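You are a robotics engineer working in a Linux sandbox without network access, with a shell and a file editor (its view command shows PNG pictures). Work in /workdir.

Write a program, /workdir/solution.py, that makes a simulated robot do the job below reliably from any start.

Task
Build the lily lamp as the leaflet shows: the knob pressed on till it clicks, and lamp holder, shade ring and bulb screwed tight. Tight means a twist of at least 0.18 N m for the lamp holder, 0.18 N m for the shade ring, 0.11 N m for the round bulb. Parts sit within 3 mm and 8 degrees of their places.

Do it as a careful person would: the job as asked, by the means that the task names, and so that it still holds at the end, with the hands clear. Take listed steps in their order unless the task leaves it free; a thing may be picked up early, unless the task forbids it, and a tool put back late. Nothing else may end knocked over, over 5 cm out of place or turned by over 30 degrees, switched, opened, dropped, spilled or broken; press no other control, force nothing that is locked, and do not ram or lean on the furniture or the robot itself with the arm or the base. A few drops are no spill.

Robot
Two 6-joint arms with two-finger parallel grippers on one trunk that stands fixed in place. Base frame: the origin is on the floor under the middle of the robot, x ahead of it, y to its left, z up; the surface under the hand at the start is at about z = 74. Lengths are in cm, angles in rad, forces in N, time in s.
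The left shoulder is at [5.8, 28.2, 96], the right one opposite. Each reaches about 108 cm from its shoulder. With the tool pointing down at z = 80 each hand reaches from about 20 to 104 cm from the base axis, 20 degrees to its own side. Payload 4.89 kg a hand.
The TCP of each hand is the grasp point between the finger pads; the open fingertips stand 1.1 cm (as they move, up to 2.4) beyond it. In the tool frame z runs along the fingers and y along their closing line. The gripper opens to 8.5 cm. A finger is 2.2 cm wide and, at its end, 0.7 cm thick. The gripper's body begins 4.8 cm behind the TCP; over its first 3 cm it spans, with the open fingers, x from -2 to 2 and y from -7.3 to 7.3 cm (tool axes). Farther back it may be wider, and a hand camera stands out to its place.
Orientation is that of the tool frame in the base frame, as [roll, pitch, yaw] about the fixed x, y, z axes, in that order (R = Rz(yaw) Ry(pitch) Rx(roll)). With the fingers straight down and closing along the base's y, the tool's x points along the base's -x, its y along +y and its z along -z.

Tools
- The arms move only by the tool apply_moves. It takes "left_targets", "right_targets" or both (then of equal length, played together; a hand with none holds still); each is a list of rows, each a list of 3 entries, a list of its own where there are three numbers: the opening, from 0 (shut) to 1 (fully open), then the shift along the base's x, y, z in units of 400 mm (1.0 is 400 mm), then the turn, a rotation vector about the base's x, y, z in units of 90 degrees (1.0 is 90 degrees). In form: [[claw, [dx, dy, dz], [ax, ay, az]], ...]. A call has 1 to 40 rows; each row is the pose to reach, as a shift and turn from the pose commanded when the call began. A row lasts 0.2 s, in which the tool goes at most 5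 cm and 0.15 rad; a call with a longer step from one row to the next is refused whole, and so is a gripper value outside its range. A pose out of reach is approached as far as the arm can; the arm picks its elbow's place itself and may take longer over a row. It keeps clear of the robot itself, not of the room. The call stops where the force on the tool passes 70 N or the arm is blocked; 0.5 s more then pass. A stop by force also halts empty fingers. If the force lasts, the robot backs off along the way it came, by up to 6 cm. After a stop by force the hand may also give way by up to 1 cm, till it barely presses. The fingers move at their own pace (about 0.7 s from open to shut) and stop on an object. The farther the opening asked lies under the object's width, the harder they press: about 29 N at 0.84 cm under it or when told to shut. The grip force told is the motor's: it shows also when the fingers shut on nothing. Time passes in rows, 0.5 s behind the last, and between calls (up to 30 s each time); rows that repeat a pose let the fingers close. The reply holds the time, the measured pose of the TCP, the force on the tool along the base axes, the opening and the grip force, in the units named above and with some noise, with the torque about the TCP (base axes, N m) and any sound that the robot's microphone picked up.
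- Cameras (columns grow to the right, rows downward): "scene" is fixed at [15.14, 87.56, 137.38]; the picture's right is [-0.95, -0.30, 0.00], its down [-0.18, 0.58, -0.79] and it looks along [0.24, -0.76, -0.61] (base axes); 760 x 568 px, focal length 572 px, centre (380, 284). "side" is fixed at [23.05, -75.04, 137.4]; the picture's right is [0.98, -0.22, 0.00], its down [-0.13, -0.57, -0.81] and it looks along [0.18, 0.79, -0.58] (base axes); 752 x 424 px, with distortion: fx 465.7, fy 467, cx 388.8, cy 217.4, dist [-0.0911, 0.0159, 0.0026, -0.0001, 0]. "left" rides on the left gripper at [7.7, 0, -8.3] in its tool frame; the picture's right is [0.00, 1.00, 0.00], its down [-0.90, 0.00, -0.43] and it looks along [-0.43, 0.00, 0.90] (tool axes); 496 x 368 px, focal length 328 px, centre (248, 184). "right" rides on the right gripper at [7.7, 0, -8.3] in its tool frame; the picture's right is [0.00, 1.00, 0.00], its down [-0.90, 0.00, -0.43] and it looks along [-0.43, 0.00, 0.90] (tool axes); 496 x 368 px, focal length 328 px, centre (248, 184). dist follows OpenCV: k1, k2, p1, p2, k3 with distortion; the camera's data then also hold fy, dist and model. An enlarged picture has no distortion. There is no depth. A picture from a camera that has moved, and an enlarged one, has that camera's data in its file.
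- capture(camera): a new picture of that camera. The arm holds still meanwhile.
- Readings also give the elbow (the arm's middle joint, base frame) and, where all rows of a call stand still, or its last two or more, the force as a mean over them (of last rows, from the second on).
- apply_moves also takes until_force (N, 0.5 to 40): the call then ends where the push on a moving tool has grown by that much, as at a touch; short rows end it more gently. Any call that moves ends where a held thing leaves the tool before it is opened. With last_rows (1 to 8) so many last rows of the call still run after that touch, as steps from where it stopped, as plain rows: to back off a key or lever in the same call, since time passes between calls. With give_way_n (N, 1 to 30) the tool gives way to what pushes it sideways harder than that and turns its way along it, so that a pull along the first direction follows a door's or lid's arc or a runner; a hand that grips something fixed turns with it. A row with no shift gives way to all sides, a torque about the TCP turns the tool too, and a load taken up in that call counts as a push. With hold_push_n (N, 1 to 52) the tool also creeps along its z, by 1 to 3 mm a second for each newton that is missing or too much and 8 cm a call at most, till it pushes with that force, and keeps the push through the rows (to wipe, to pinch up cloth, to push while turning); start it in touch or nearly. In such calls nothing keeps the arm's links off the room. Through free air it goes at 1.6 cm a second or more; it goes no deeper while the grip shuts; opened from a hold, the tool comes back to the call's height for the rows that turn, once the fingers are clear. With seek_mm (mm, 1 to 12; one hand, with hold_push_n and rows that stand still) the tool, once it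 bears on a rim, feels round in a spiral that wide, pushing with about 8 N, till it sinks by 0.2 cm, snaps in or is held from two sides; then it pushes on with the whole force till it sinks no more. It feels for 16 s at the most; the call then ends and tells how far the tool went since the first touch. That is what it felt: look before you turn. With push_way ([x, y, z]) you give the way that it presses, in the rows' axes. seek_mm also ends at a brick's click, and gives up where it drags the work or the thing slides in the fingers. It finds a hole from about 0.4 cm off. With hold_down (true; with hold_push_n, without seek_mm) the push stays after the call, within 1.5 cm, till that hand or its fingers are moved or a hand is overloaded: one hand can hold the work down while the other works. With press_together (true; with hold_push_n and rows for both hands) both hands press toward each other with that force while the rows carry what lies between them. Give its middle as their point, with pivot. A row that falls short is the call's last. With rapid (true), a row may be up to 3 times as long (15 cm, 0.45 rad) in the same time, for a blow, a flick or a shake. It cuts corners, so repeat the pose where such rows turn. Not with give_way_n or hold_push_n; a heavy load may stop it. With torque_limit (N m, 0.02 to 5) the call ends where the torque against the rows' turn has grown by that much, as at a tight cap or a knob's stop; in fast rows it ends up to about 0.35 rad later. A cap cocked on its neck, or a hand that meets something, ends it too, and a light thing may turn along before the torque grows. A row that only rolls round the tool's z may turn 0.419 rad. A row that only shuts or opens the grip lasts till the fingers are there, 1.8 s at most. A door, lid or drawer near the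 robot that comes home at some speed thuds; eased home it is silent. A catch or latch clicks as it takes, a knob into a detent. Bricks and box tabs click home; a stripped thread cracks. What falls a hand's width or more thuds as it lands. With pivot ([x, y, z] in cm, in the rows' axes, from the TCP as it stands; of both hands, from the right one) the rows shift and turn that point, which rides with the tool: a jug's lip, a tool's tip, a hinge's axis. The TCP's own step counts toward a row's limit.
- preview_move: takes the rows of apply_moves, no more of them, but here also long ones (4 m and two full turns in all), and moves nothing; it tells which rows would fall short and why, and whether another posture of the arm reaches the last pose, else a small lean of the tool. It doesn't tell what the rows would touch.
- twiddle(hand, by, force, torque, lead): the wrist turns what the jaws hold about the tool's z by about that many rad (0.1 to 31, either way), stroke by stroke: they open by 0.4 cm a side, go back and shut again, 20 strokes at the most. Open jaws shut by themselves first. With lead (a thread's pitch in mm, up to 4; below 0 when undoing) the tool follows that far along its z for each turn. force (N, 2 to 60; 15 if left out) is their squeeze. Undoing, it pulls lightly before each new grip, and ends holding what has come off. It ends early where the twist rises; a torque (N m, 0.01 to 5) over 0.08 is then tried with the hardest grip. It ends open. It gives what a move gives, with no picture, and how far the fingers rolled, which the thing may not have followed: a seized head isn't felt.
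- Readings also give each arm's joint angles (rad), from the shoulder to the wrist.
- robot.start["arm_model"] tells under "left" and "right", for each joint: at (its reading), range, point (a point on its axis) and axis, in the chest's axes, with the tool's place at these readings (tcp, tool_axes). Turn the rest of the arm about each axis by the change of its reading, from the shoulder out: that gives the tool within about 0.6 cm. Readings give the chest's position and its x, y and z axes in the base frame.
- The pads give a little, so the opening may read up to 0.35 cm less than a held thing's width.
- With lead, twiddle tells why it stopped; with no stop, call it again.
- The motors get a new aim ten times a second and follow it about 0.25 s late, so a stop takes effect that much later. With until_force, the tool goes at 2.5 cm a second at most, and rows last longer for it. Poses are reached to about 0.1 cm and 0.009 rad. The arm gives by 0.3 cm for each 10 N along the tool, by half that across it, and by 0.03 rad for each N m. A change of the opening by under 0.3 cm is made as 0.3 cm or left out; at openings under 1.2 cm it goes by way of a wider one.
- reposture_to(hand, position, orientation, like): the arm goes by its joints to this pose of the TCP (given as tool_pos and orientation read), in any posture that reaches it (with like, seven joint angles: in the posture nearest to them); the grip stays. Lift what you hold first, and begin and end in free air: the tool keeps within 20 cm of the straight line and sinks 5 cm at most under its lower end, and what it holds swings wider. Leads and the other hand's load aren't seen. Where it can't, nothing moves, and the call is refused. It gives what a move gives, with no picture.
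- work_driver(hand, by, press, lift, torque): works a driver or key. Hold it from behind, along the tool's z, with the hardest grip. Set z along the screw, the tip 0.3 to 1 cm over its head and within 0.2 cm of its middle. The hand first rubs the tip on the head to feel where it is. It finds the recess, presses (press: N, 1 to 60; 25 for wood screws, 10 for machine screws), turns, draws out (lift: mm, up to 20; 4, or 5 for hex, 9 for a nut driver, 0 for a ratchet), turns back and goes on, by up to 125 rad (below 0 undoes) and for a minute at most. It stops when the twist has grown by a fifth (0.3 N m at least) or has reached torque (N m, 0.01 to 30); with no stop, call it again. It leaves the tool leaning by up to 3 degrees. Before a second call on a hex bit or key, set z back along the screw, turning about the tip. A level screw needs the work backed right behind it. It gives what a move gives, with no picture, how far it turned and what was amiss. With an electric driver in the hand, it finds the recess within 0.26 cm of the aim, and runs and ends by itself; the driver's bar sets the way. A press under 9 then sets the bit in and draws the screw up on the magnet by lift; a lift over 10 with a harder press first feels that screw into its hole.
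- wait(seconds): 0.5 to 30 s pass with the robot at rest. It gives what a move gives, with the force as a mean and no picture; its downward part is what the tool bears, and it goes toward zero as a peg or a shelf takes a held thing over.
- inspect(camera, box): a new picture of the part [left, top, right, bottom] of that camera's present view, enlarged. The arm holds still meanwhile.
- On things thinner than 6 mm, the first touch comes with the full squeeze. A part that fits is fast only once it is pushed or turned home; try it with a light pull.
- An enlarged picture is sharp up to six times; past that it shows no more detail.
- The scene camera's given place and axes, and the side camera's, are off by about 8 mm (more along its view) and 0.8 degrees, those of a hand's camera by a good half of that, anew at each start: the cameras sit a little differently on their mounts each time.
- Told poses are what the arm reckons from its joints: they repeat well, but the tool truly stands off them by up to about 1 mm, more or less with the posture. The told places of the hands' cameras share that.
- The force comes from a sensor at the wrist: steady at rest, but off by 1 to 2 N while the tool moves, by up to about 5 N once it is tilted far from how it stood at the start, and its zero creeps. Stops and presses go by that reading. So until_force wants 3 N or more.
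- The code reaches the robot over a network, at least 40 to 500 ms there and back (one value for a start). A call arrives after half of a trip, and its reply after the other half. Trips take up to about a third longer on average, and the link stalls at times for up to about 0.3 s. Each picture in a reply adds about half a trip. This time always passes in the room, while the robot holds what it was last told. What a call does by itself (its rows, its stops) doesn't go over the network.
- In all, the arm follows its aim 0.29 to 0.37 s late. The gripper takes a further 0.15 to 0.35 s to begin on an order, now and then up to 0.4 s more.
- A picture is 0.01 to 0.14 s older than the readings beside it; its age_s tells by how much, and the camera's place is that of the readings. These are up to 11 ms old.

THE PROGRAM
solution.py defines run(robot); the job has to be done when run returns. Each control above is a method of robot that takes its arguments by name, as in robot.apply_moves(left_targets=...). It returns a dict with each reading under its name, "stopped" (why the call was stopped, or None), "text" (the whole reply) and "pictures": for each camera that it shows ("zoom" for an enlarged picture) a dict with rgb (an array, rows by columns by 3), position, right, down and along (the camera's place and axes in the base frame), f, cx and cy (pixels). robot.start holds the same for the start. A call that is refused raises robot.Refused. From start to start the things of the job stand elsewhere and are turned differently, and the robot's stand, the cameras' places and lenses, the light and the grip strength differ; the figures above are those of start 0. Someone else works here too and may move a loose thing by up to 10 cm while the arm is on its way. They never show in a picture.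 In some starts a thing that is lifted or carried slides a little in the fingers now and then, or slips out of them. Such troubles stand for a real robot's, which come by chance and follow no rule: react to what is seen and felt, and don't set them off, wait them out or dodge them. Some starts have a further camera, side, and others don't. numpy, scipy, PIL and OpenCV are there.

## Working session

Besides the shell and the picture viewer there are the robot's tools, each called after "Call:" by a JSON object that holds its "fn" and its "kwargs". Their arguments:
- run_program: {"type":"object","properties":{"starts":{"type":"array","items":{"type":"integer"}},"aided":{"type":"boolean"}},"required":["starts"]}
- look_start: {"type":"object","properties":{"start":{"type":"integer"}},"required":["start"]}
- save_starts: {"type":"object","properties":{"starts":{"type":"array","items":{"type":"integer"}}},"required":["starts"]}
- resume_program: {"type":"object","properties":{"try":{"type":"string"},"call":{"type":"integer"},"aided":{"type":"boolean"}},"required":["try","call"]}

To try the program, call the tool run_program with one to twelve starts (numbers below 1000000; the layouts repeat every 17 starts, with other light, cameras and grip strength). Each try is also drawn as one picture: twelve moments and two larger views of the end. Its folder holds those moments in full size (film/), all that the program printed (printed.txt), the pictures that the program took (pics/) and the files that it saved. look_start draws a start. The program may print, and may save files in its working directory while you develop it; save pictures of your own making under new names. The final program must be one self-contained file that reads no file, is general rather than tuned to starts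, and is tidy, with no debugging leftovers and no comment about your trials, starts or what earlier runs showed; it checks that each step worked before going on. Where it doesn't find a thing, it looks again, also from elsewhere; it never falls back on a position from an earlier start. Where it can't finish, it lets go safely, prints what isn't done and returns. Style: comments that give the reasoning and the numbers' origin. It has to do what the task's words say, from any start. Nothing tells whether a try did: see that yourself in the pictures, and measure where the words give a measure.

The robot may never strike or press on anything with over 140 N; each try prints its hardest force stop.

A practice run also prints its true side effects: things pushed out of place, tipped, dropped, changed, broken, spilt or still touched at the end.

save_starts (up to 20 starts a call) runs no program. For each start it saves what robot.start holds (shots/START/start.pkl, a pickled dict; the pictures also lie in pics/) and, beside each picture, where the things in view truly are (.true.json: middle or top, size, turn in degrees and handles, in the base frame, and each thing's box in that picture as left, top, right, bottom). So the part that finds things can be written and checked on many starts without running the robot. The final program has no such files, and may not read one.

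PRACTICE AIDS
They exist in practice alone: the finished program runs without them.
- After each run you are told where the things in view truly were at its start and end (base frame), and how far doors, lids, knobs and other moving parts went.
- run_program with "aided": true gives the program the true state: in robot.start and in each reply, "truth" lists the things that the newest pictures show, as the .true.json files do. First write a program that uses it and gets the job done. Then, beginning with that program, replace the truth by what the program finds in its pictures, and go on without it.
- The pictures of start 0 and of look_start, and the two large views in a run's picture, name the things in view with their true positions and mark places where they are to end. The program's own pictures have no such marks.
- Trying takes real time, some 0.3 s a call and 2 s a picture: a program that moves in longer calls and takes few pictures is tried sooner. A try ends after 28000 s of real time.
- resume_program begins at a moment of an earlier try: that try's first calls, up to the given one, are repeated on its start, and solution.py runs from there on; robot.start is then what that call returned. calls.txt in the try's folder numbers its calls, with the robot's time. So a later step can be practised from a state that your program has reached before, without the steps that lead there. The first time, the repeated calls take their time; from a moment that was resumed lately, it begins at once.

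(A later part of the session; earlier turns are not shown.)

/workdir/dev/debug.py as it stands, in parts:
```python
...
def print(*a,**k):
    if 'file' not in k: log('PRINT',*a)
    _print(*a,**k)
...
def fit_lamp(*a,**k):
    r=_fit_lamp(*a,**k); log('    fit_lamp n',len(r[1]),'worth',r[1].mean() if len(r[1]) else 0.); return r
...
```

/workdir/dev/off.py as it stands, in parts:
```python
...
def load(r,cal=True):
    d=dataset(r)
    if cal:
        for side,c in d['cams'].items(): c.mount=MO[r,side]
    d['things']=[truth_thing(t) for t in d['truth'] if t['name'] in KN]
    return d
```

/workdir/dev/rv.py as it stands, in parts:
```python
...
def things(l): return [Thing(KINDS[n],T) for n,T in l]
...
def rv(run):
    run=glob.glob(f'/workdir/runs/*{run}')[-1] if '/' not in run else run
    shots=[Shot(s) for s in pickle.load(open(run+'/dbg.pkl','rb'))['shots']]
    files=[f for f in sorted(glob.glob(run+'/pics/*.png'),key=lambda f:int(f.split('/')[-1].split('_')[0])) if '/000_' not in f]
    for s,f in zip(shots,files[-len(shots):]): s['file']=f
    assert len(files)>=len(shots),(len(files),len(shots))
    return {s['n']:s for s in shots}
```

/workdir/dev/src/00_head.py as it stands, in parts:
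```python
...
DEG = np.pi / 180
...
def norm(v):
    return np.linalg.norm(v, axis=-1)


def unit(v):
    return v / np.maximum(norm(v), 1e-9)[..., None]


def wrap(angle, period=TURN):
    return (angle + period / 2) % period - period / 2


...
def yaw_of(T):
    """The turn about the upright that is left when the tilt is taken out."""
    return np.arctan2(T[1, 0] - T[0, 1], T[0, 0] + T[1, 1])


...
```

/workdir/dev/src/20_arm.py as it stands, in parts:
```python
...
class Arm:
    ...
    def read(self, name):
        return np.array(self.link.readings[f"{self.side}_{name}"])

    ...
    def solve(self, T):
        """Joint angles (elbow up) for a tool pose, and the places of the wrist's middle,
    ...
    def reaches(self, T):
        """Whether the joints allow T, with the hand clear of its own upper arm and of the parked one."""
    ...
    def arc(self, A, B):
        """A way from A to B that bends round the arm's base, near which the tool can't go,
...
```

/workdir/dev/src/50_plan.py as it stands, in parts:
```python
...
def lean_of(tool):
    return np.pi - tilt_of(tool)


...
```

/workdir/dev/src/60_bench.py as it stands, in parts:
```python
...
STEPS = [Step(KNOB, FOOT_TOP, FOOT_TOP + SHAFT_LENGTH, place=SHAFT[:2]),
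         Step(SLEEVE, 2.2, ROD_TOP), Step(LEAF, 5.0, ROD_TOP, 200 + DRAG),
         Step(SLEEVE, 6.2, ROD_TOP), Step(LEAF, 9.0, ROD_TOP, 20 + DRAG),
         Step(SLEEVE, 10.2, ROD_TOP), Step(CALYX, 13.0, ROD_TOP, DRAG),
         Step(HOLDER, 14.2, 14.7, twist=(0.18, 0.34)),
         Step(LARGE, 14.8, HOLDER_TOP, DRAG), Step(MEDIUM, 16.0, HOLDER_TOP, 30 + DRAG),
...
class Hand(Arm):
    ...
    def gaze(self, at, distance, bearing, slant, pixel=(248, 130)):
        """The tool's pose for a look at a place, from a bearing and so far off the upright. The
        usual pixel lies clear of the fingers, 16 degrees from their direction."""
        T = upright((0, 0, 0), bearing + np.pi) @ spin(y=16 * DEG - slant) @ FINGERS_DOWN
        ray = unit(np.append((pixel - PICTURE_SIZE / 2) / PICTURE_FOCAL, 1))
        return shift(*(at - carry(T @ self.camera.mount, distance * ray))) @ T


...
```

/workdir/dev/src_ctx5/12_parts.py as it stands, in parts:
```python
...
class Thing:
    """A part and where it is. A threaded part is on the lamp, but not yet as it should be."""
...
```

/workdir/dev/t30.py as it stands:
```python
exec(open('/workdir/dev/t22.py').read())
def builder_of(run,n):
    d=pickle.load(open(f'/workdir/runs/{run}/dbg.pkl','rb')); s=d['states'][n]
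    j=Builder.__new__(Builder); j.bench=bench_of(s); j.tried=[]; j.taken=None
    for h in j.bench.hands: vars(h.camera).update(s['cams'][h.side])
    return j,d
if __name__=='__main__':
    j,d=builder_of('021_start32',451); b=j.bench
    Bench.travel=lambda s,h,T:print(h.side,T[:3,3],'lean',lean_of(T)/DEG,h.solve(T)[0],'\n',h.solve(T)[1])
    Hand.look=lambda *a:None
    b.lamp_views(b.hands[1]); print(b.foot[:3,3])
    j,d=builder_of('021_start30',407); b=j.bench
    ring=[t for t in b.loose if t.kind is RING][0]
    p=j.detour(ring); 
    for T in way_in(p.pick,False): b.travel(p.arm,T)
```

```bash
cd /workdir && cp -r dev/src dev/src_ctx6 && cat dev/t22.py | head -30 && cat dev/vis.py && grep -h "round bulb\|load moved\|feel\|turn " runs/025_start35/log.txt | tail -22 | cut -c1-220; ls runs | tail -50 | tr '\n' ' '
```

```text
exec(open('/workdir/dev/rv.py').read())
np.set_printoptions(precision=2,suppress=True)
class FakeLink:
    readings={f'{s}_{k}':v for s in('left','right') for k,v in dict(grasp_force=0,finger_gap=3).items()}
def bench_of(s):
    b=Bench(FakeLink()); b.board,b.foot=s['board'],s['foot']; b.mounted,b.loose=things(s['mounted']),things(s['loose']); return b
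# offline helpers: exec'd after the modules
import pickle,glob,time
np.set_printoptions(precision=3, suppress=True, linewidth=200)
def mont(ims,cols,out='v/a.png',scale=1):
    ims=list(ims)+[np.zeros_like(ims[0])]*(-len(ims)%cols)
    m=np.vstack([np.hstack(ims[i:i+cols]) for i in range(0,len(ims),cols)])[...,::-1]
    cv2.imwrite(out,m if scale==1 else cv2.resize(m,None,fx=scale,fy=scale,interpolation=cv2.INTER_AREA))
def overlay(view,items,label='',k=1,gamma=1):
    im=cv2.resize((255*(view.rgb/255)**gamma).astype(np.uint8),None,fx=k,fy=k,interpolation=cv2.INTER_CUBIC)
    for i,(s,T) in enumerate(items):
        p,w=visible_lines(view,s,T,[x for j,x in enumerate(items) if j!=i])
        for u,v in (view.project(carry(T,p))+0.5)*k-0.5: cv2.circle(im,(int(u*16),int(v*16)),12,(0,255,255),-1,cv2.LINE_AA,4)
    cv2.putText(im,label,(3,14),0,0.5,(0,0,0),3); cv2.putText(im,label,(3,14),0,0.5,(255,255,0),1)
    return im
class Cam0:
    def __init__(s,shot):
        p=shot['pic']; s.told=inverse(shot['tool'])@pose(p['position'],np.array([p['right'],p['down'],p['along']]).T); s.mount=NOMINAL_MOUNT; s.gains=np.ones(3); s.paints=dict(PAINTS)
def dataset(path):
    d=pickle.load(open(path+'/data.pkl','rb')); cams={}
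    for s in d['shots']:
        if s['side'] not in cams: cams[s['side']]=Cam0(s)
        s['view']=View(cams[s['side']],s['pic'],s['tool'],round(s['gap'],1))
    d['cams']=cams; return d
RUNS=sorted(p[:-9] for p in glob.glob('runs/01[45]_*/data.pkl'))
 478 1117.3     fit measure_load worth 0.41 shift [-0.16  0.2  -0.08] turn [ 1.15  0.18 -0.94]
 478 1117.3     fit measure_load worth 0.39 shift [ 0.18 -0.11 -0.14] turn [ 0.22 -0.55 -2.06]
 478 1117.3     fit measure_load worth 0.32 shift [ 0.07 -0.05 -0.25] turn [-0.56  1.45  4.68]
 478 1117.3     fit measure_load worth 0.37 shift [ 0.2  -0.09  0.23] turn [-3.4  -6.89  6.15]
 478 1117.3     fit measure_load worth 0.38 shift [-0.14  0.19 -0.08] turn [ 0.41 -0.7  -0.41]
 478 1117.3     fit measure_load worth 0.37 shift [ 0.06  0.19 -0.05] turn [ 0.96 -9.05  2.02]
 478 1117.3   load moved [-0.25 -0.01  0.06] [-0.53 -7.09  0.62] old err [-0.48  0.6  -0.49] tilt 0/57 new err [-0.76  0.89 -0.57] tilt 7/57
 483 1127.5     feel False [-2.43  3.5   0.4 ] bottom [-15.47 -25.01   2.  ] F [-0.6 -0.4 -0.3] 
 484 1130.8     feel False [-1.2  3.5  0.1] bottom [-15.45 -25.02   0.85] F [ 0.  -0.3 -0.4] 
 485 1131.8     feel False [-0.35 10.    0.4 ] bottom [-15.47 -25.03   0.5 ] F [ 0.1 -0.3 -0.2] 
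 486 1135.0     feel False [-1.2  4.   0.1] bottom [-15.47 -25.04  -0.73] F [-0.3 -0.1 -0.3] 
 506 1183.9     fit find_threaded worth 0.16 shift [ 0.07  0.21 -0.42] turn [-1.42 -0.65  1.66]
 514 1206.0     fit take worth 0.35 shift [-0.19 -0.05 -0.  ] turn [ 0.01 -0.01  1.43]
 533 1255.4     fit find_threaded worth 0.25 shift [-0.09  0.04  0.3 ] turn [-1.66 -5.25  0.17]
 541 1280.0     fit take worth 0.08 shift [-0.1   0.13 -0.  ] turn [-0.    0.    0.31]
 560 1329.0     fit find_threaded worth 0.25 shift [-0.12  0.05  0.29] turn [-1.48 -4.77 -0.66]
 568 1351.5     fit take worth 0.34 shift [-0.24 -0.09 -0.  ] turn [ 0.01 -0.01  1.93]
 587 1400.8     fit find_threaded worth 0.23 shift [-0.11 -0.03  0.25] turn [-0.42 -4.63 -1.83]
 595 1423.9     fit take worth 0.34 shift [-0.21 -0.16 -0.  ] turn [ 0.01 -0.01  1.85]
 600 1437.8     fit step_back worth 0.71 shift [ 0.04 -0.07 -0.02] turn [-0.23 -0.2  -9.61]
 600 1437.8     fit step_back worth 0.67 shift [ 0.07 -0.1   0.04] turn [-0.58 -0.42 -9.83]
 600 1437.8     fit step_back worth 0.67 shift [-0.09 -0.01 -0.01] turn [-0.23 -0.27 -8.98]
015_start17 015_start22 015_start25 015_start26 015_start29 015_start31 015_start33 015_start35 016_start17 016_start22 016_start26 016_start29 017_start18 017_start19 017_start20 017_start21 017_start22 017_start23 017_start24 017_start25 017_start26 017_start27 017_start28 017_start29 018_start20 019_start26 020_start23 021_start30 021_start31 021_start32 021_start33 021_start34 021_start35 021_start39 021_start40 022_start30 023_start30 024_start30 025_start30 025_start32 025_start35 025_start36 025_start37 025_start38 025_start41 025_start42 025_start43 025_start44 025_start45 025_start46 
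```

```bash
cd /workdir && export OMP_NUM_THREADS=1 && cat > dev/t40.py <<'E'
# yaw noise of two-view sights
exec(open('/workdir/dev/rv.py').read())
for run in sorted(glob.glob('/workdir/runs/025_*')):
    S=rv(run); ns=[n for n in S if S[n]['tag']=='lamp_views']; out=[]
    for a,b in zip(ns,ns[1:]):
        if b-a>4 or S[a]['side']!=S[b]['side']: continue
        s=S[b]; m=things(s['state']['mounted'])
        tr=[t for t in s['truth']+S[a]['truth'] if t['name']=='lamp foot']
        if not tr: continue
        foot=s['state']['foot']; co=[Thing(st.kind,foot@st.seat).model for st in STEPS[len(m):][:1]]
        f,w=fit_lamp([S[a].view,s.view],foot,m,co if m else [],(0.3,0.3,0.003,0.05),(0.4,0.2,0.1,0.05))
        out.append('%d:%.1f'%(len(m),wrap(yaw_of(f)-tr[0]['yaw']*DEG)/DEG))
    print(run[-7:],' '.join(out),flush=True)
E
timeout 570 python dev/t40.py
```

```text
start30 0:0.5 0:0.2 0:-2.9 1:1.1 1:0.9 2:1.1 3:1.0 4:1.4 5:1.4 6:1.3 7:1.9 7:1.2 8:0.1 8:0.3 9:-0.1 9:-0.3 10:-0.1 11:0.8 12:1.2 12:1.6
start32 0:-0.1 0:0.2 0:-3.1 1:0.2 1:0.6 2:0.2 2:0.8 3:0.4 4:0.4 5:0.3 6:1.1 7:1.5 7:1.9 8:0.7 8:0.7 9:0.6 9:0.5 10:0.5 11:-0.0 12:0.1 12:0.6
start35 0:0.3 0:-1.6 1:0.4 2:0.8 3:0.8 4:0.9 5:1.0 6:1.1 7:1.7 8:1.2 8:1.6 8:1.4 9:1.0 9:1.4 10:0.9 11:1.7 11:1.2 12:1.5 12:16.7 12:1.1 12:1.0 12:1.0
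start36 0:0.5 0:0.5 0:0.0 1:1.2 1:1.4 2:1.4 3:1.3 4:1.4 4:1.6 4:1.5 5:1.5 6:1.5 7:1.2 8:0.9 8:0.3 8:0.4 8:0.4 8:0.0 9:0.4 9:0.4 10:0.2 11:0.1 11:0.7 11:0.4 11:0.4
start37 0:0.0 0:-3.8 1:0.2 2:0.2 3:0.6 3:0.4 4:0.5 4:0.9 5:0.5 6:1.0 7:1.3 7:0.7 8:-0.5 8:-0.2 9:-0.4 9:-0.4 10:-0.6 11:-0.3 11:-0.4 12:0.1 12:-0.7
start38 0:-0.3 0:0.4 0:-4.3 1:1.1 2:0.8 3:1.1 4:1.2 5:1.1 6:0.9 7:1.2 8:1.2 8:0.4 8:0.2 9:1.1 9:0.6 10:0.9 11:0.1 12:-0.4 12:-1.3
start41 0:0.0 0:-0.2 0:-2.8 1:0.9 1:0.7 2:0.7 3:1.4 4:0.6 5:1.3 6:1.4 7:1.0 8:0.5 8:-0.0 8:0.2 8:0.0 9:0.2 9:-0.5 10:-0.5 11:0.2 11:0.7 12:0.1 12:1.6
start42 0:0.0 0:0.2 0:-3.7 1:0.4 2:0.5 3:0.3 4:0.7 5:0.9 6:0.2 7:1.4 7:1.0 8:-0.0 8:-0.2 9:-0.4 9:-0.3 10:-0.4 11:0.0 12:-0.6 12:-1.1
start43 0:0.2 0:-3.7 1:0.0 1:0.2 2:0.2 2:0.3 3:0.4 3:0.1 4:0.6 4:0.7 5:0.7 6:1.0 6:1.2 7:0.7 8:0.0 8:-0.0 8:0.0 9:-0.1 9:-0.2 10:-0.6 11:-0.1 11:0.2 12:-0.2 12:-0.7
start44 0:0.6 0:-2.5 1:1.1 2:1.1 3:0.9 4:1.1 5:1.5 6:1.6 7:0.7 7:1.0 8:0.3 8:0.3 9:-0.1 9:0.1 10:-0.6 11:0.0 11:-0.1 12:-0.6 12:0.7
start45 0:0.1 0:4.9 1:0.6 2:0.5 3:0.2 4:0.6 5:0.3 5:0.2 6:0.9 6:1.0 7:1.8 8:0.2 8:-0.6 8:-0.7 9:0.4 9:0.5 10:0.6 11:-0.6 11:-0.8 12:0.8 12:1.1
start46 0:0.5 0:-2.4 1:0.6 2:0.5 3:0.7 4:1.1 5:0.5 6:0.8 7:1.2 8:0.7 8:0.2 8:0.2 9:-0.3 9:-0.6 10:-0.2 11:-0.3 12:-0.9 12:-0.0
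```

```bash
cd /workdir && grep -h "sight\|calib\|== mount [01] \|take_stock" runs/025_start36/log.txt runs/025_start38/log.txt | head -30 | cut -c1-200; grep -n "mount 12" -A45 runs/025_start35/log.txt | cut -c1-200 | head -70
```

```text
  17   46.7 calib left [-0.33 -0.73 -0.28] [ 0.32 -0.06  0.15] err [ 0.01 -0.02  0.  ] tilt 0/0 yawerr 0.2
  30   85.0 calib right [0.08 0.09 0.01] [ 0.3  -0.46  0.23] err [0.   0.01 0.  ] tilt 0/0 yawerr -0.1
  30   85.0 == take_stock
  49  137.5   sight left moved [ 0.03 -0.03] 2.58 err [ 0.03 -0.02  0.  ] tilt 0/0 yawerr 2.5
 103  292.3 == mount 0 knob
 107  304.1   sight right moved [-0.08  0.07] 0.00 err [-0.05  0.05  0.  ] tilt 0/0 yawerr 2.5
 142  379.9 == mount 1 sleeve
 147  398.1   sight left moved [ 0.03 -0.09] 0.00 err [ 0.04 -0.04  0.  ] tilt 0/0 yawerr 2.5
 229  616.0 == take_stock
 247  664.8   sight left moved [0.05 0.02] 0.00 err [ 0.04 -0.01  0.  ] tilt 0/0 yawerr 2.5
 432 1097.0   sight left moved [ 0.06 -0.01] 0.00 err [0.08 0.03 0.  ] tilt 0/0 yawerr 2.5
 452 1145.2 == take_stock
 470 1192.2   sight left moved [ 0.03 -0.01] 0.00 err [ 0.01 -0.01  0.  ] tilt 0/0 yawerr 2.5
 553 1414.6   sight right moved [0.07 0.  ] 0.00 err [0.04 0.04 0.  ] tilt 0/0 yawerr 2.5
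 593 1511.7 == take_stock
 612 1567.9   sight left moved [ 0.04 -0.07] 0.00 err [0.05 0.02 0.  ] tilt 0/0 yawerr 2.5
 661 1703.3 == take_stock
 680 1757.7   sight left moved [-0.02  0.01] 0.00 err [0.03 0.03 0.  ] tilt 0/0 yawerr 2.5
 729 1892.2 == take_stock
 748 1946.8   sight left moved [0.02 0.01] 0.00 err [0.05 0.04 0.  ] tilt 0/0 yawerr 2.5
 797 2082.0 == take_stock
 816 2136.4   sight left moved [-0.01 -0.01] 0.00 err [0.03 0.03 0.  ] tilt 0/0 yawerr 2.5
  17   47.0 calib left [-0.12 -0.06  0.28] [-0.23  0.11  0.43] err [-0.05 -0.07  0.  ] tilt 0/0 yawerr -0.6
  30   84.5 calib right [-0.42  0.31 -0.21] [ 0.28 -0.18 -0.32] err [-0.16  0.02  0.  ] tilt 0/0 yawerr -0.1
  30   84.5 == take_stock
  49  137.5   sight left moved [ 0.11 -0.07] 3.68 err [-0.05 -0.06  0.  ] tilt 0/0 yawerr 3.6
 102  265.9 == mount 0 knob
 136  341.8 == take_stock
 162  404.8 calib left [-0.11 -0.07  0.3 ] [-0.24  0.1   0.35] err [ 0.02 -0.09  0.  ] tilt 0/0 yawerr -0.2
 166  412.8   sight left moved [-0.04  0.05] 0.00 err [-0.01 -0.05  0.  ] tilt 0/0 yawerr -0.2
286: 437 1001.9 == mount 12 bulb
287- 437 1001.9   move_aside [ 58.48 -19.99  74.9 ] tilt 0.00
288- 437 1001.9   take bulb right [ 63.48 -24.6   76.53] lean 41 30 cost 1.63
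289- 441 1014.5     fit take worth 0.75 shift [0.04 0.02 0.  ] turn [-0.    0.01  0.01]
290- 441 1014.5     colour 0.79
291- 444 1026.5   took gap 3.93
292- 446 1031.6     fit measure_load worth 0.66 shift [ 0.03  0.02 -0.01] turn [-0.19  1.   -1.75]
293- 446 1031.6     fit measure_load worth 0.67 shift [ 0.51  0.15 -0.01] turn [-0.2   1.   -0.14]
294- 446 1031.6     fit measure_load worth 0.68 shift [0.04 0.02 0.49] turn [-0.25  1.11 -0.19]
295- 446 1031.6     fit measure_load worth 0.66 shift [-0.16 -0.04 -0.02] turn [-2.7   9.04  3.24]
296- 446 1031.6     fit measure_load worth 0.66 shift [ 0.03  0.02 -0.01] turn [-0.3   1.19 -4.37]
297- 446 1031.6     fit measure_load worth 0.66 shift [ 0.04  0.02 -0.01] turn [-0.3   1.41  0.51]
298- 446 1031.6     fit measure_load worth 0.68 shift [-0.43 -0.11 -0.02] turn [-0.33  1.3   0.84]
299- 446 1031.6     fit measure_load worth 0.65 shift [ 0.    0.   -0.49] turn [-0.1   0.91 -2.77]
300- 446 1031.6     fit measure_load worth 0.67 shift [ 0.22  0.07 -0.02] turn [ 2.17 -6.98  2.06]
301- 446 1031.6     fit measure_load worth 0.66 shift [ 0.04  0.02 -0.01] turn [-0.23  1.21  0.55]
302- 446 1031.6     fit measure_load worth 0.67 shift [ 0.02  0.02 -0.  ] turn [-0.16  0.94  0.81]
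303- 446 1031.6   load moved [-0.01  0.01 -0.01] [0.8  1.03 1.55] old err [-0.   -0.05  0.02] tilt 0/1 new err [-0.02 -0.04  0.03] tilt 1/1
304- 448 1035.4     feel False [-2.51  3.5   0.4 ] bottom [-15.48 -24.96   2.01] F [ 1.8 -1.5  0.4] 
305- 449 1038.9     feel False [-1.21  3.5   0.1 ] bottom [-15.52 -25.     0.81] F [ 1.8 -2.3  0. ] 
306- 450 1039.9     feel False [-0.31 10.    0.4 ] bottom [-15.52 -24.99   0.49] F [ 1.6 -2.2  0.4] 
307- 451 1042.1     feel True [-1.19  4.    0.1 ] bottom [-15.52 -24.99   0.05] F [ 2.2 -1.4  0.8] 
308- 457 1053.6 examine bulb [ 58.48 -19.99  78.23] -> [ 58.52 -19.96  78.23] tilt 0 err [ 0.02 -0.06  0.03] tilt 0/0
309- 462 1068.0     fit_lamp n 665 worth 0.67
310- 462 1068.0   sight left moved [-0.02  0.07] 0.00 err [-0.03  0.07  0.  ] tilt 0/0 yawerr 1.0
311- 462 1068.0   take bulb left [ 58.52 -19.96  78.23] lean 0 0 cost 0.57
312- 465 1075.2     fit take worth 0.72 shift [-0.01 -0.    0.  ] turn [-0.    0.   -0.37]
313- 465 1075.2     colour 0.84
314- 468 1087.2   took gap 4.05
315- 470 1091.9     fit measure_load worth 0.48 shift [ 0.03 -0.12  0.31] turn [-4.14  0.94 -1.18]
316- 470 1091.9     fit measure_load worth 0.29 shift [ 0.1  -0.13  0.24] turn [0.5  2.38 0.9 ]
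317- 470 1091.9     fit measure_load worth 0.34 shift [-0.2   0.16 -0.07] turn [-0.23  0.5   1.15]
318- 470 1091.9     fit measure_load worth 0.55 shift [-0.04 -0.11  0.27] turn [-4.78  2.81  3.62]
319- 470 1091.9     fit measure_load worth 0.47 shift [ 0.02 -0.09  0.28] turn [-3.91  0.07 -4.48]
320- 470 1091.9     fit measure_load worth 0.51 shift [ 0.02 -0.09  0.27] turn [-4.23  0.03 -0.41]
321- 470 1091.9     fit measure_load worth 0.50 shift [ 0.29 -0.42  0.24] turn [-6.25  3.67 -3.06]
322- 470 1091.9     fit measure_load worth 0.47 shift [ 0.02 -0.09 -0.21] turn [-3.64  1.46 -0.7 ]
323- 470 1091.9     fit measure_load worth 0.45 shift [ 0.08 -0.1   0.3 ] turn [-4.26 -1.88  1.74]
324- 470 1091.9     fit measure_load worth 0.50 shift [ 0.01 -0.09  0.26] turn [-5.01  0.36  2.12]
325- 470 1091.9     fit measure_load worth 0.49 shift [ 0.04 -0.13  0.3 ] turn [-4.91 -0.01 -3.94]
326- 470 1091.9   load moved [ 0.01 -0.02 -0.27] [-5.72 -7.57 -3.18] old err [ 0.12  0.12 -0.29] tilt 0/11 new err [-0.07  0.13 -0.  ] tilt 9/11
327- 471 1091.9     fit_lamp n 134 worth 0.75
328- 471 1091.9   aim moved [ 0.03 -0.05] 0.00 err [0.   0.02 0.  ] tilt 0/0 yawerr 1.0
329- 473 1096.8     feel True [-2.86  3.5   0.4 ] bottom [-0.01 -0.03 19.02] F [0.4 0.1 0.7] 
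330- 474 1098.3     feel True [-1.37  4.    0.1 ] bottom [-0.02 -0.03 19.02] F [0.4 0.1 0.8] 
331- 475 1106.9     turn True roll 0.94 z 24.55 22.97 F [-0.7  0.1 -0.6] M [ 0.04 -0.11 -0.01] gap 3.96
--
361: 511 1198.5 == mount 12 bulb
362- 511 1198.5   move_aside [ 58.51 -20.    74.9 ] tilt 0.00
363- 511 1198.5   take bulb right [ 57.49 -20.68  76.53] lean 31 40 cost 2.17
364- 514 1206.0     fit take worth 0.35 shift [-0.19 -0.05 -0.  ] turn [ 0.01 -0.01  1.43]
365- 514 1206.0 PRINT Step 13: the bulb isn't where it was.
366- 514 1206.0 == take_stock
367- 533 1255.4     fit_lamp n 468 worth 0.68
368- 533 1255.4   sight left moved [ 0.   -0.02] 0.00 err [-0.06  0.02  0.  ] tilt 0/0 yawerr 1.4
369- 533 1255.4     fit find_threaded worth 0.25 shift [-0.09  0.04  0.3 ] turn [-1.66 -5.25  0.17]
370- 533 1255.4     colour 0.00
371- 533 1255.4   threaded None
372- 538 1270.8 examine bulb [ 57.22 -20.71  76.84] -> [ 57.48 -20.64  76.54] tilt 71 err [ 0.08  0.06 -1.16] tilt 71/61
373- 538 1270.8 stock 1 + 12
374: 538 1270.8 == mount 12 bulb
375- 538 1270.8   move_aside [ 58.52 -20.02  74.9 ] tilt 0.00
376- 538 1270.8   take bulb right [ 57.48 -20.64  76.54] lean 31 40 cost 2.25
377- 541 1280.0     fit take worth 0.08 shift [-0.1   0.13 -0.  ] turn [-0.    0.    0.31]
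378- 541 1280.0 PRINT Step 13: the bulb isn't where it was.
379- 541 1280.0 == take_stock
380- 560 1329.0     fit_lamp n 477 worth 0.67
381- 560 1329.0   sight left moved [ 0.01 -0.04] 0.00 err [-0.05 -0.02  0.  ] tilt 0/0 yawerr 1.4
382- 560 1329.0     fit find_threaded worth 0.25 shift [-0.12  0.05  0.29] turn [-1.48 -4.77 -0.66]
383- 560 1329.0     colour 0.00
```

```bash
cd /workdir && export OMP_NUM_THREADS=1 && cat > dev/t41.py <<'E'
exec(open('/workdir/dev/t30.py').read().split("if __name__")[0])
j,d=builder_of('025_start30',103) if 103 in pickle.load(open('runs/025_start30/dbg.pkl','rb'))['states'] else builder_of('025_start30',list(pickle.load(open('runs/025_start30/dbg.pkl','rb'))['states'])[1])
b=j.bench
for W in ([46,-60,112],[50,-60,110],[54,-58,112]):
  print(W)
  for h in b.hands[1:]:
    print('home',h.solve(h.home)[0],h.solve(h.home)[1][0])
    for at in ([60,0,80],[60,0,98],[75,10,98],[48,-10,98],[75,-10,80],[45,25,80],[45,-25,80],[70,-30,80],[70,35,80]):
        at=np.array(at,float); way=np.array(W)*h.mirror-at
        T=h.gaze(at,norm(way),np.arctan2(way[1],way[0]),np.arccos(unit(way)[2]))
        s=h.solve(T); a=h.arc(h.home,T)
        print(at,'d %.0f'%norm(way),'tcp',T[:3,3],'lean %.0f'%(lean_of(T)/DEG),h.reaches(T),s and s[0],s and s[1][0],a and (len(a),all(map(h.reaches,a))))
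E
python dev/t41.py; grep -h "feel False \[.* 4\. " runs/02[15]_*/log.txt | head
```

```text
[46, -60, 112]
home [-0.77 -0.29  1.87  1.58  1.57 -0.  ] [ 42.  -58.  136.2]
[60.  0. 80.] d 69 tcp [ 49.34 -48.99 111.55] lean 47 True [-0.84 -0.08  1.78  1.15  0.94 -2.37] [ 45.35 -66.1  128.19] (19, True)
[60.  0. 98.] d 63 tcp [ 49.23 -49.22 114.5 ] lean 61 True [-0.91  0.    1.69  0.84  0.82 -2.61] [ 44.41 -69.87 126.16] (20, True)
[75. 10. 98.] d 77 tcp [ 51.01 -50.05 114.88] lean 64 True [-0.95 -0.03  1.75  0.9   0.71 -2.52] [ 42.72 -70.06 125.67] (20, True)
[ 48. -10.  98.] d 52 tcp [ 47.04 -48.68 113.99] lean 58 True [-0.88  0.03  1.64  0.8   0.96 -2.7 ] [ 46.22 -69.27 126.69] (21, True)
[ 75. -10.  80.] d 66 tcp [ 52.38 -50.43 111.26] lean 45 True [-0.86 -0.14  1.88  1.42  0.84 -2.03] [ 43.79 -65.24 128.36] (16, True)
[45. 25. 80.] d 91 tcp [ 46.82 -48.57 112.82] lean 53 True [-0.84  0.02  1.66  0.88  1.02 -2.66] [ 47.04 -67.99 127.25] (21, True)
[ 45. -25.  80.] d 47 tcp [ 46.23 -48.94 108.68] lean 32 True [-0.75 -0.12  1.82  1.29  1.19 -2.43] [ 46.59 -61.6  129.3 ] (20, True)
[ 70. -30.  80.] d 50 tcp [ 53.43 -51.62 109.18] lean 34 True [-0.79 -0.15  1.93  1.7   0.98 -1.71] [ 44.93 -62.25 129.19] (15, True)
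[70. 35. 80.] d 103 tcp [ 49.81 -49.25 113.26] lean 56 True [-0.89 -0.03  1.73  0.98  0.85 -2.5 ] [ 44.9  -68.68 126.83] (20, True)
[50, -60, 110]
home [-0.77 -0.29  1.87  1.58  1.57 -0.  ] [ 42.  -58.  136.2]
[60.  0. 80.] d 68 tcp [ 52.62 -48.78 109.8 ] lean 48 True [-0.78  0.03  1.72  1.18  0.92 -2.38] [ 49.67 -66.45 126.07] (20, True)
[60.  0. 98.] d 62 tcp [ 52.51 -49.11 112.82] lean 63 True [-0.85  0.11  1.63  0.85  0.81 -2.63] [ 48.97 -70.35 123.87] (21, True)
[75. 10. 98.] d 75 tcp [ 54.47 -49.87 113.14] lean 65 True [-0.88  0.07  1.7   0.94  0.68 -2.52] [ 47.11 -70.5  123.44] (20, True)
[ 48. -10.  98.] d 51 tcp [ 50.13 -48.71 112.42] lean 61 True [-0.81  0.15  1.57  0.79  0.96 -2.73] [ 50.97 -69.76 124.33] (22, True)
[ 75. -10.  80.] d 63 tcp [ 55.76 -50.03 109.42] lean 46 True [-0.79 -0.03  1.84  1.48  0.83 -2.03] [ 48.   -65.54 126.3 ] (17, True)
[45. 25. 80.] d 90 tcp [ 50.27 -48.56 111.06] lean 55 True [-0.78  0.12  1.6   0.91  1.   -2.66] [ 51.43 -68.25 125.08] (22, True)
[ 45. -25.  80.] d 46 tcp [ 48.95 -48.87 107.09] lean 34 True [-0.7  -0.01  1.75  1.28  1.19 -2.5 ] [ 50.85 -62.15 127.23] (21, True)
[ 70. -30.  80.] d 47 tcp [ 56.66 -50.99 107.2 ] lean 34 True [-0.73 -0.05  1.89  1.74  0.98 -1.74] [ 49.11 -62.31 127.2 ] (16, True)
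[70. 35. 80.] d 102 tcp [ 53.36 -49.12 111.45] lean 57 True [-0.82  0.07  1.68  1.03  0.82 -2.48] [ 49.19 -68.95 124.69] (20, True)
[54, -58, 112]
home [-0.77 -0.29  1.87  1.58  1.57 -0.  ] [ 42.  -58.  136.2]
[60.  0. 80.] d 67 tcp [ 55.9  -46.66 111.3 ] lean 45 True [-0.68  0.08  1.62  1.2   0.93 -2.32] [ 54.13 -63.75 128.34] (20, True)
[60.  0. 98.] d 60 tcp [ 55.82 -46.86 114.38] lean 60 True [-0.75  0.16  1.53  0.87  0.8  -2.56] [ 53.65 -67.81 126.29] (21, True)
[75. 10. 98.] d 73 tcp [ 58.03 -47.58 114.78] lean 63 True [-0.78  0.11  1.61  0.99  0.66 -2.42] [ 51.68 -68.16 125.81] (20, True)
[ 48. -10.  98.] d 50 tcp [ 53.16 -46.64 113.9 ] lean 58 True [-0.71  0.2   1.45  0.79  0.97 -2.69] [ 55.7  -66.97 126.78] (23, True)
[ 75. -10.  80.] d 61 tcp [ 59.21 -47.78 110.79] lean 43 True [-0.68  0.03  1.74  1.52  0.86 -1.93] [ 52.64 -62.79 128.61] (17, True)
[45. 25. 80.] d 89 tcp [ 53.7  -46.54 112.75] lean 53 True [-0.69  0.17  1.49  0.9   0.98 -2.61] [ 55.78 -65.76 127.31] (22, True)
[ 45. -25.  80.] d 47 tcp [ 51.62 -47.23 108.55] lean 31 True [-0.6   0.05  1.65  1.27  1.23 -2.51] [ 54.89 -59.22 129.32] (22, True)
[ 70. -30.  80.] d 45 tcp [ 59.87 -48.79 108.23] lean 29 True [-0.61  0.02  1.77  1.74  1.06 -1.67] [ 54.01 -59.04 129.35] (16, True)
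[70. 35. 80.] d 100 tcp [ 56.94 -46.97 113.15] lean 55 True [-0.73  0.12  1.58  1.05  0.8  -2.4 ] [ 53.57 -66.57 126.94] (20, True)
 486 1135.0     feel False [-1.2  4.   0.1] bottom [-15.47 -25.04  -0.73] F [-0.3 -0.1 -0.3] 
```

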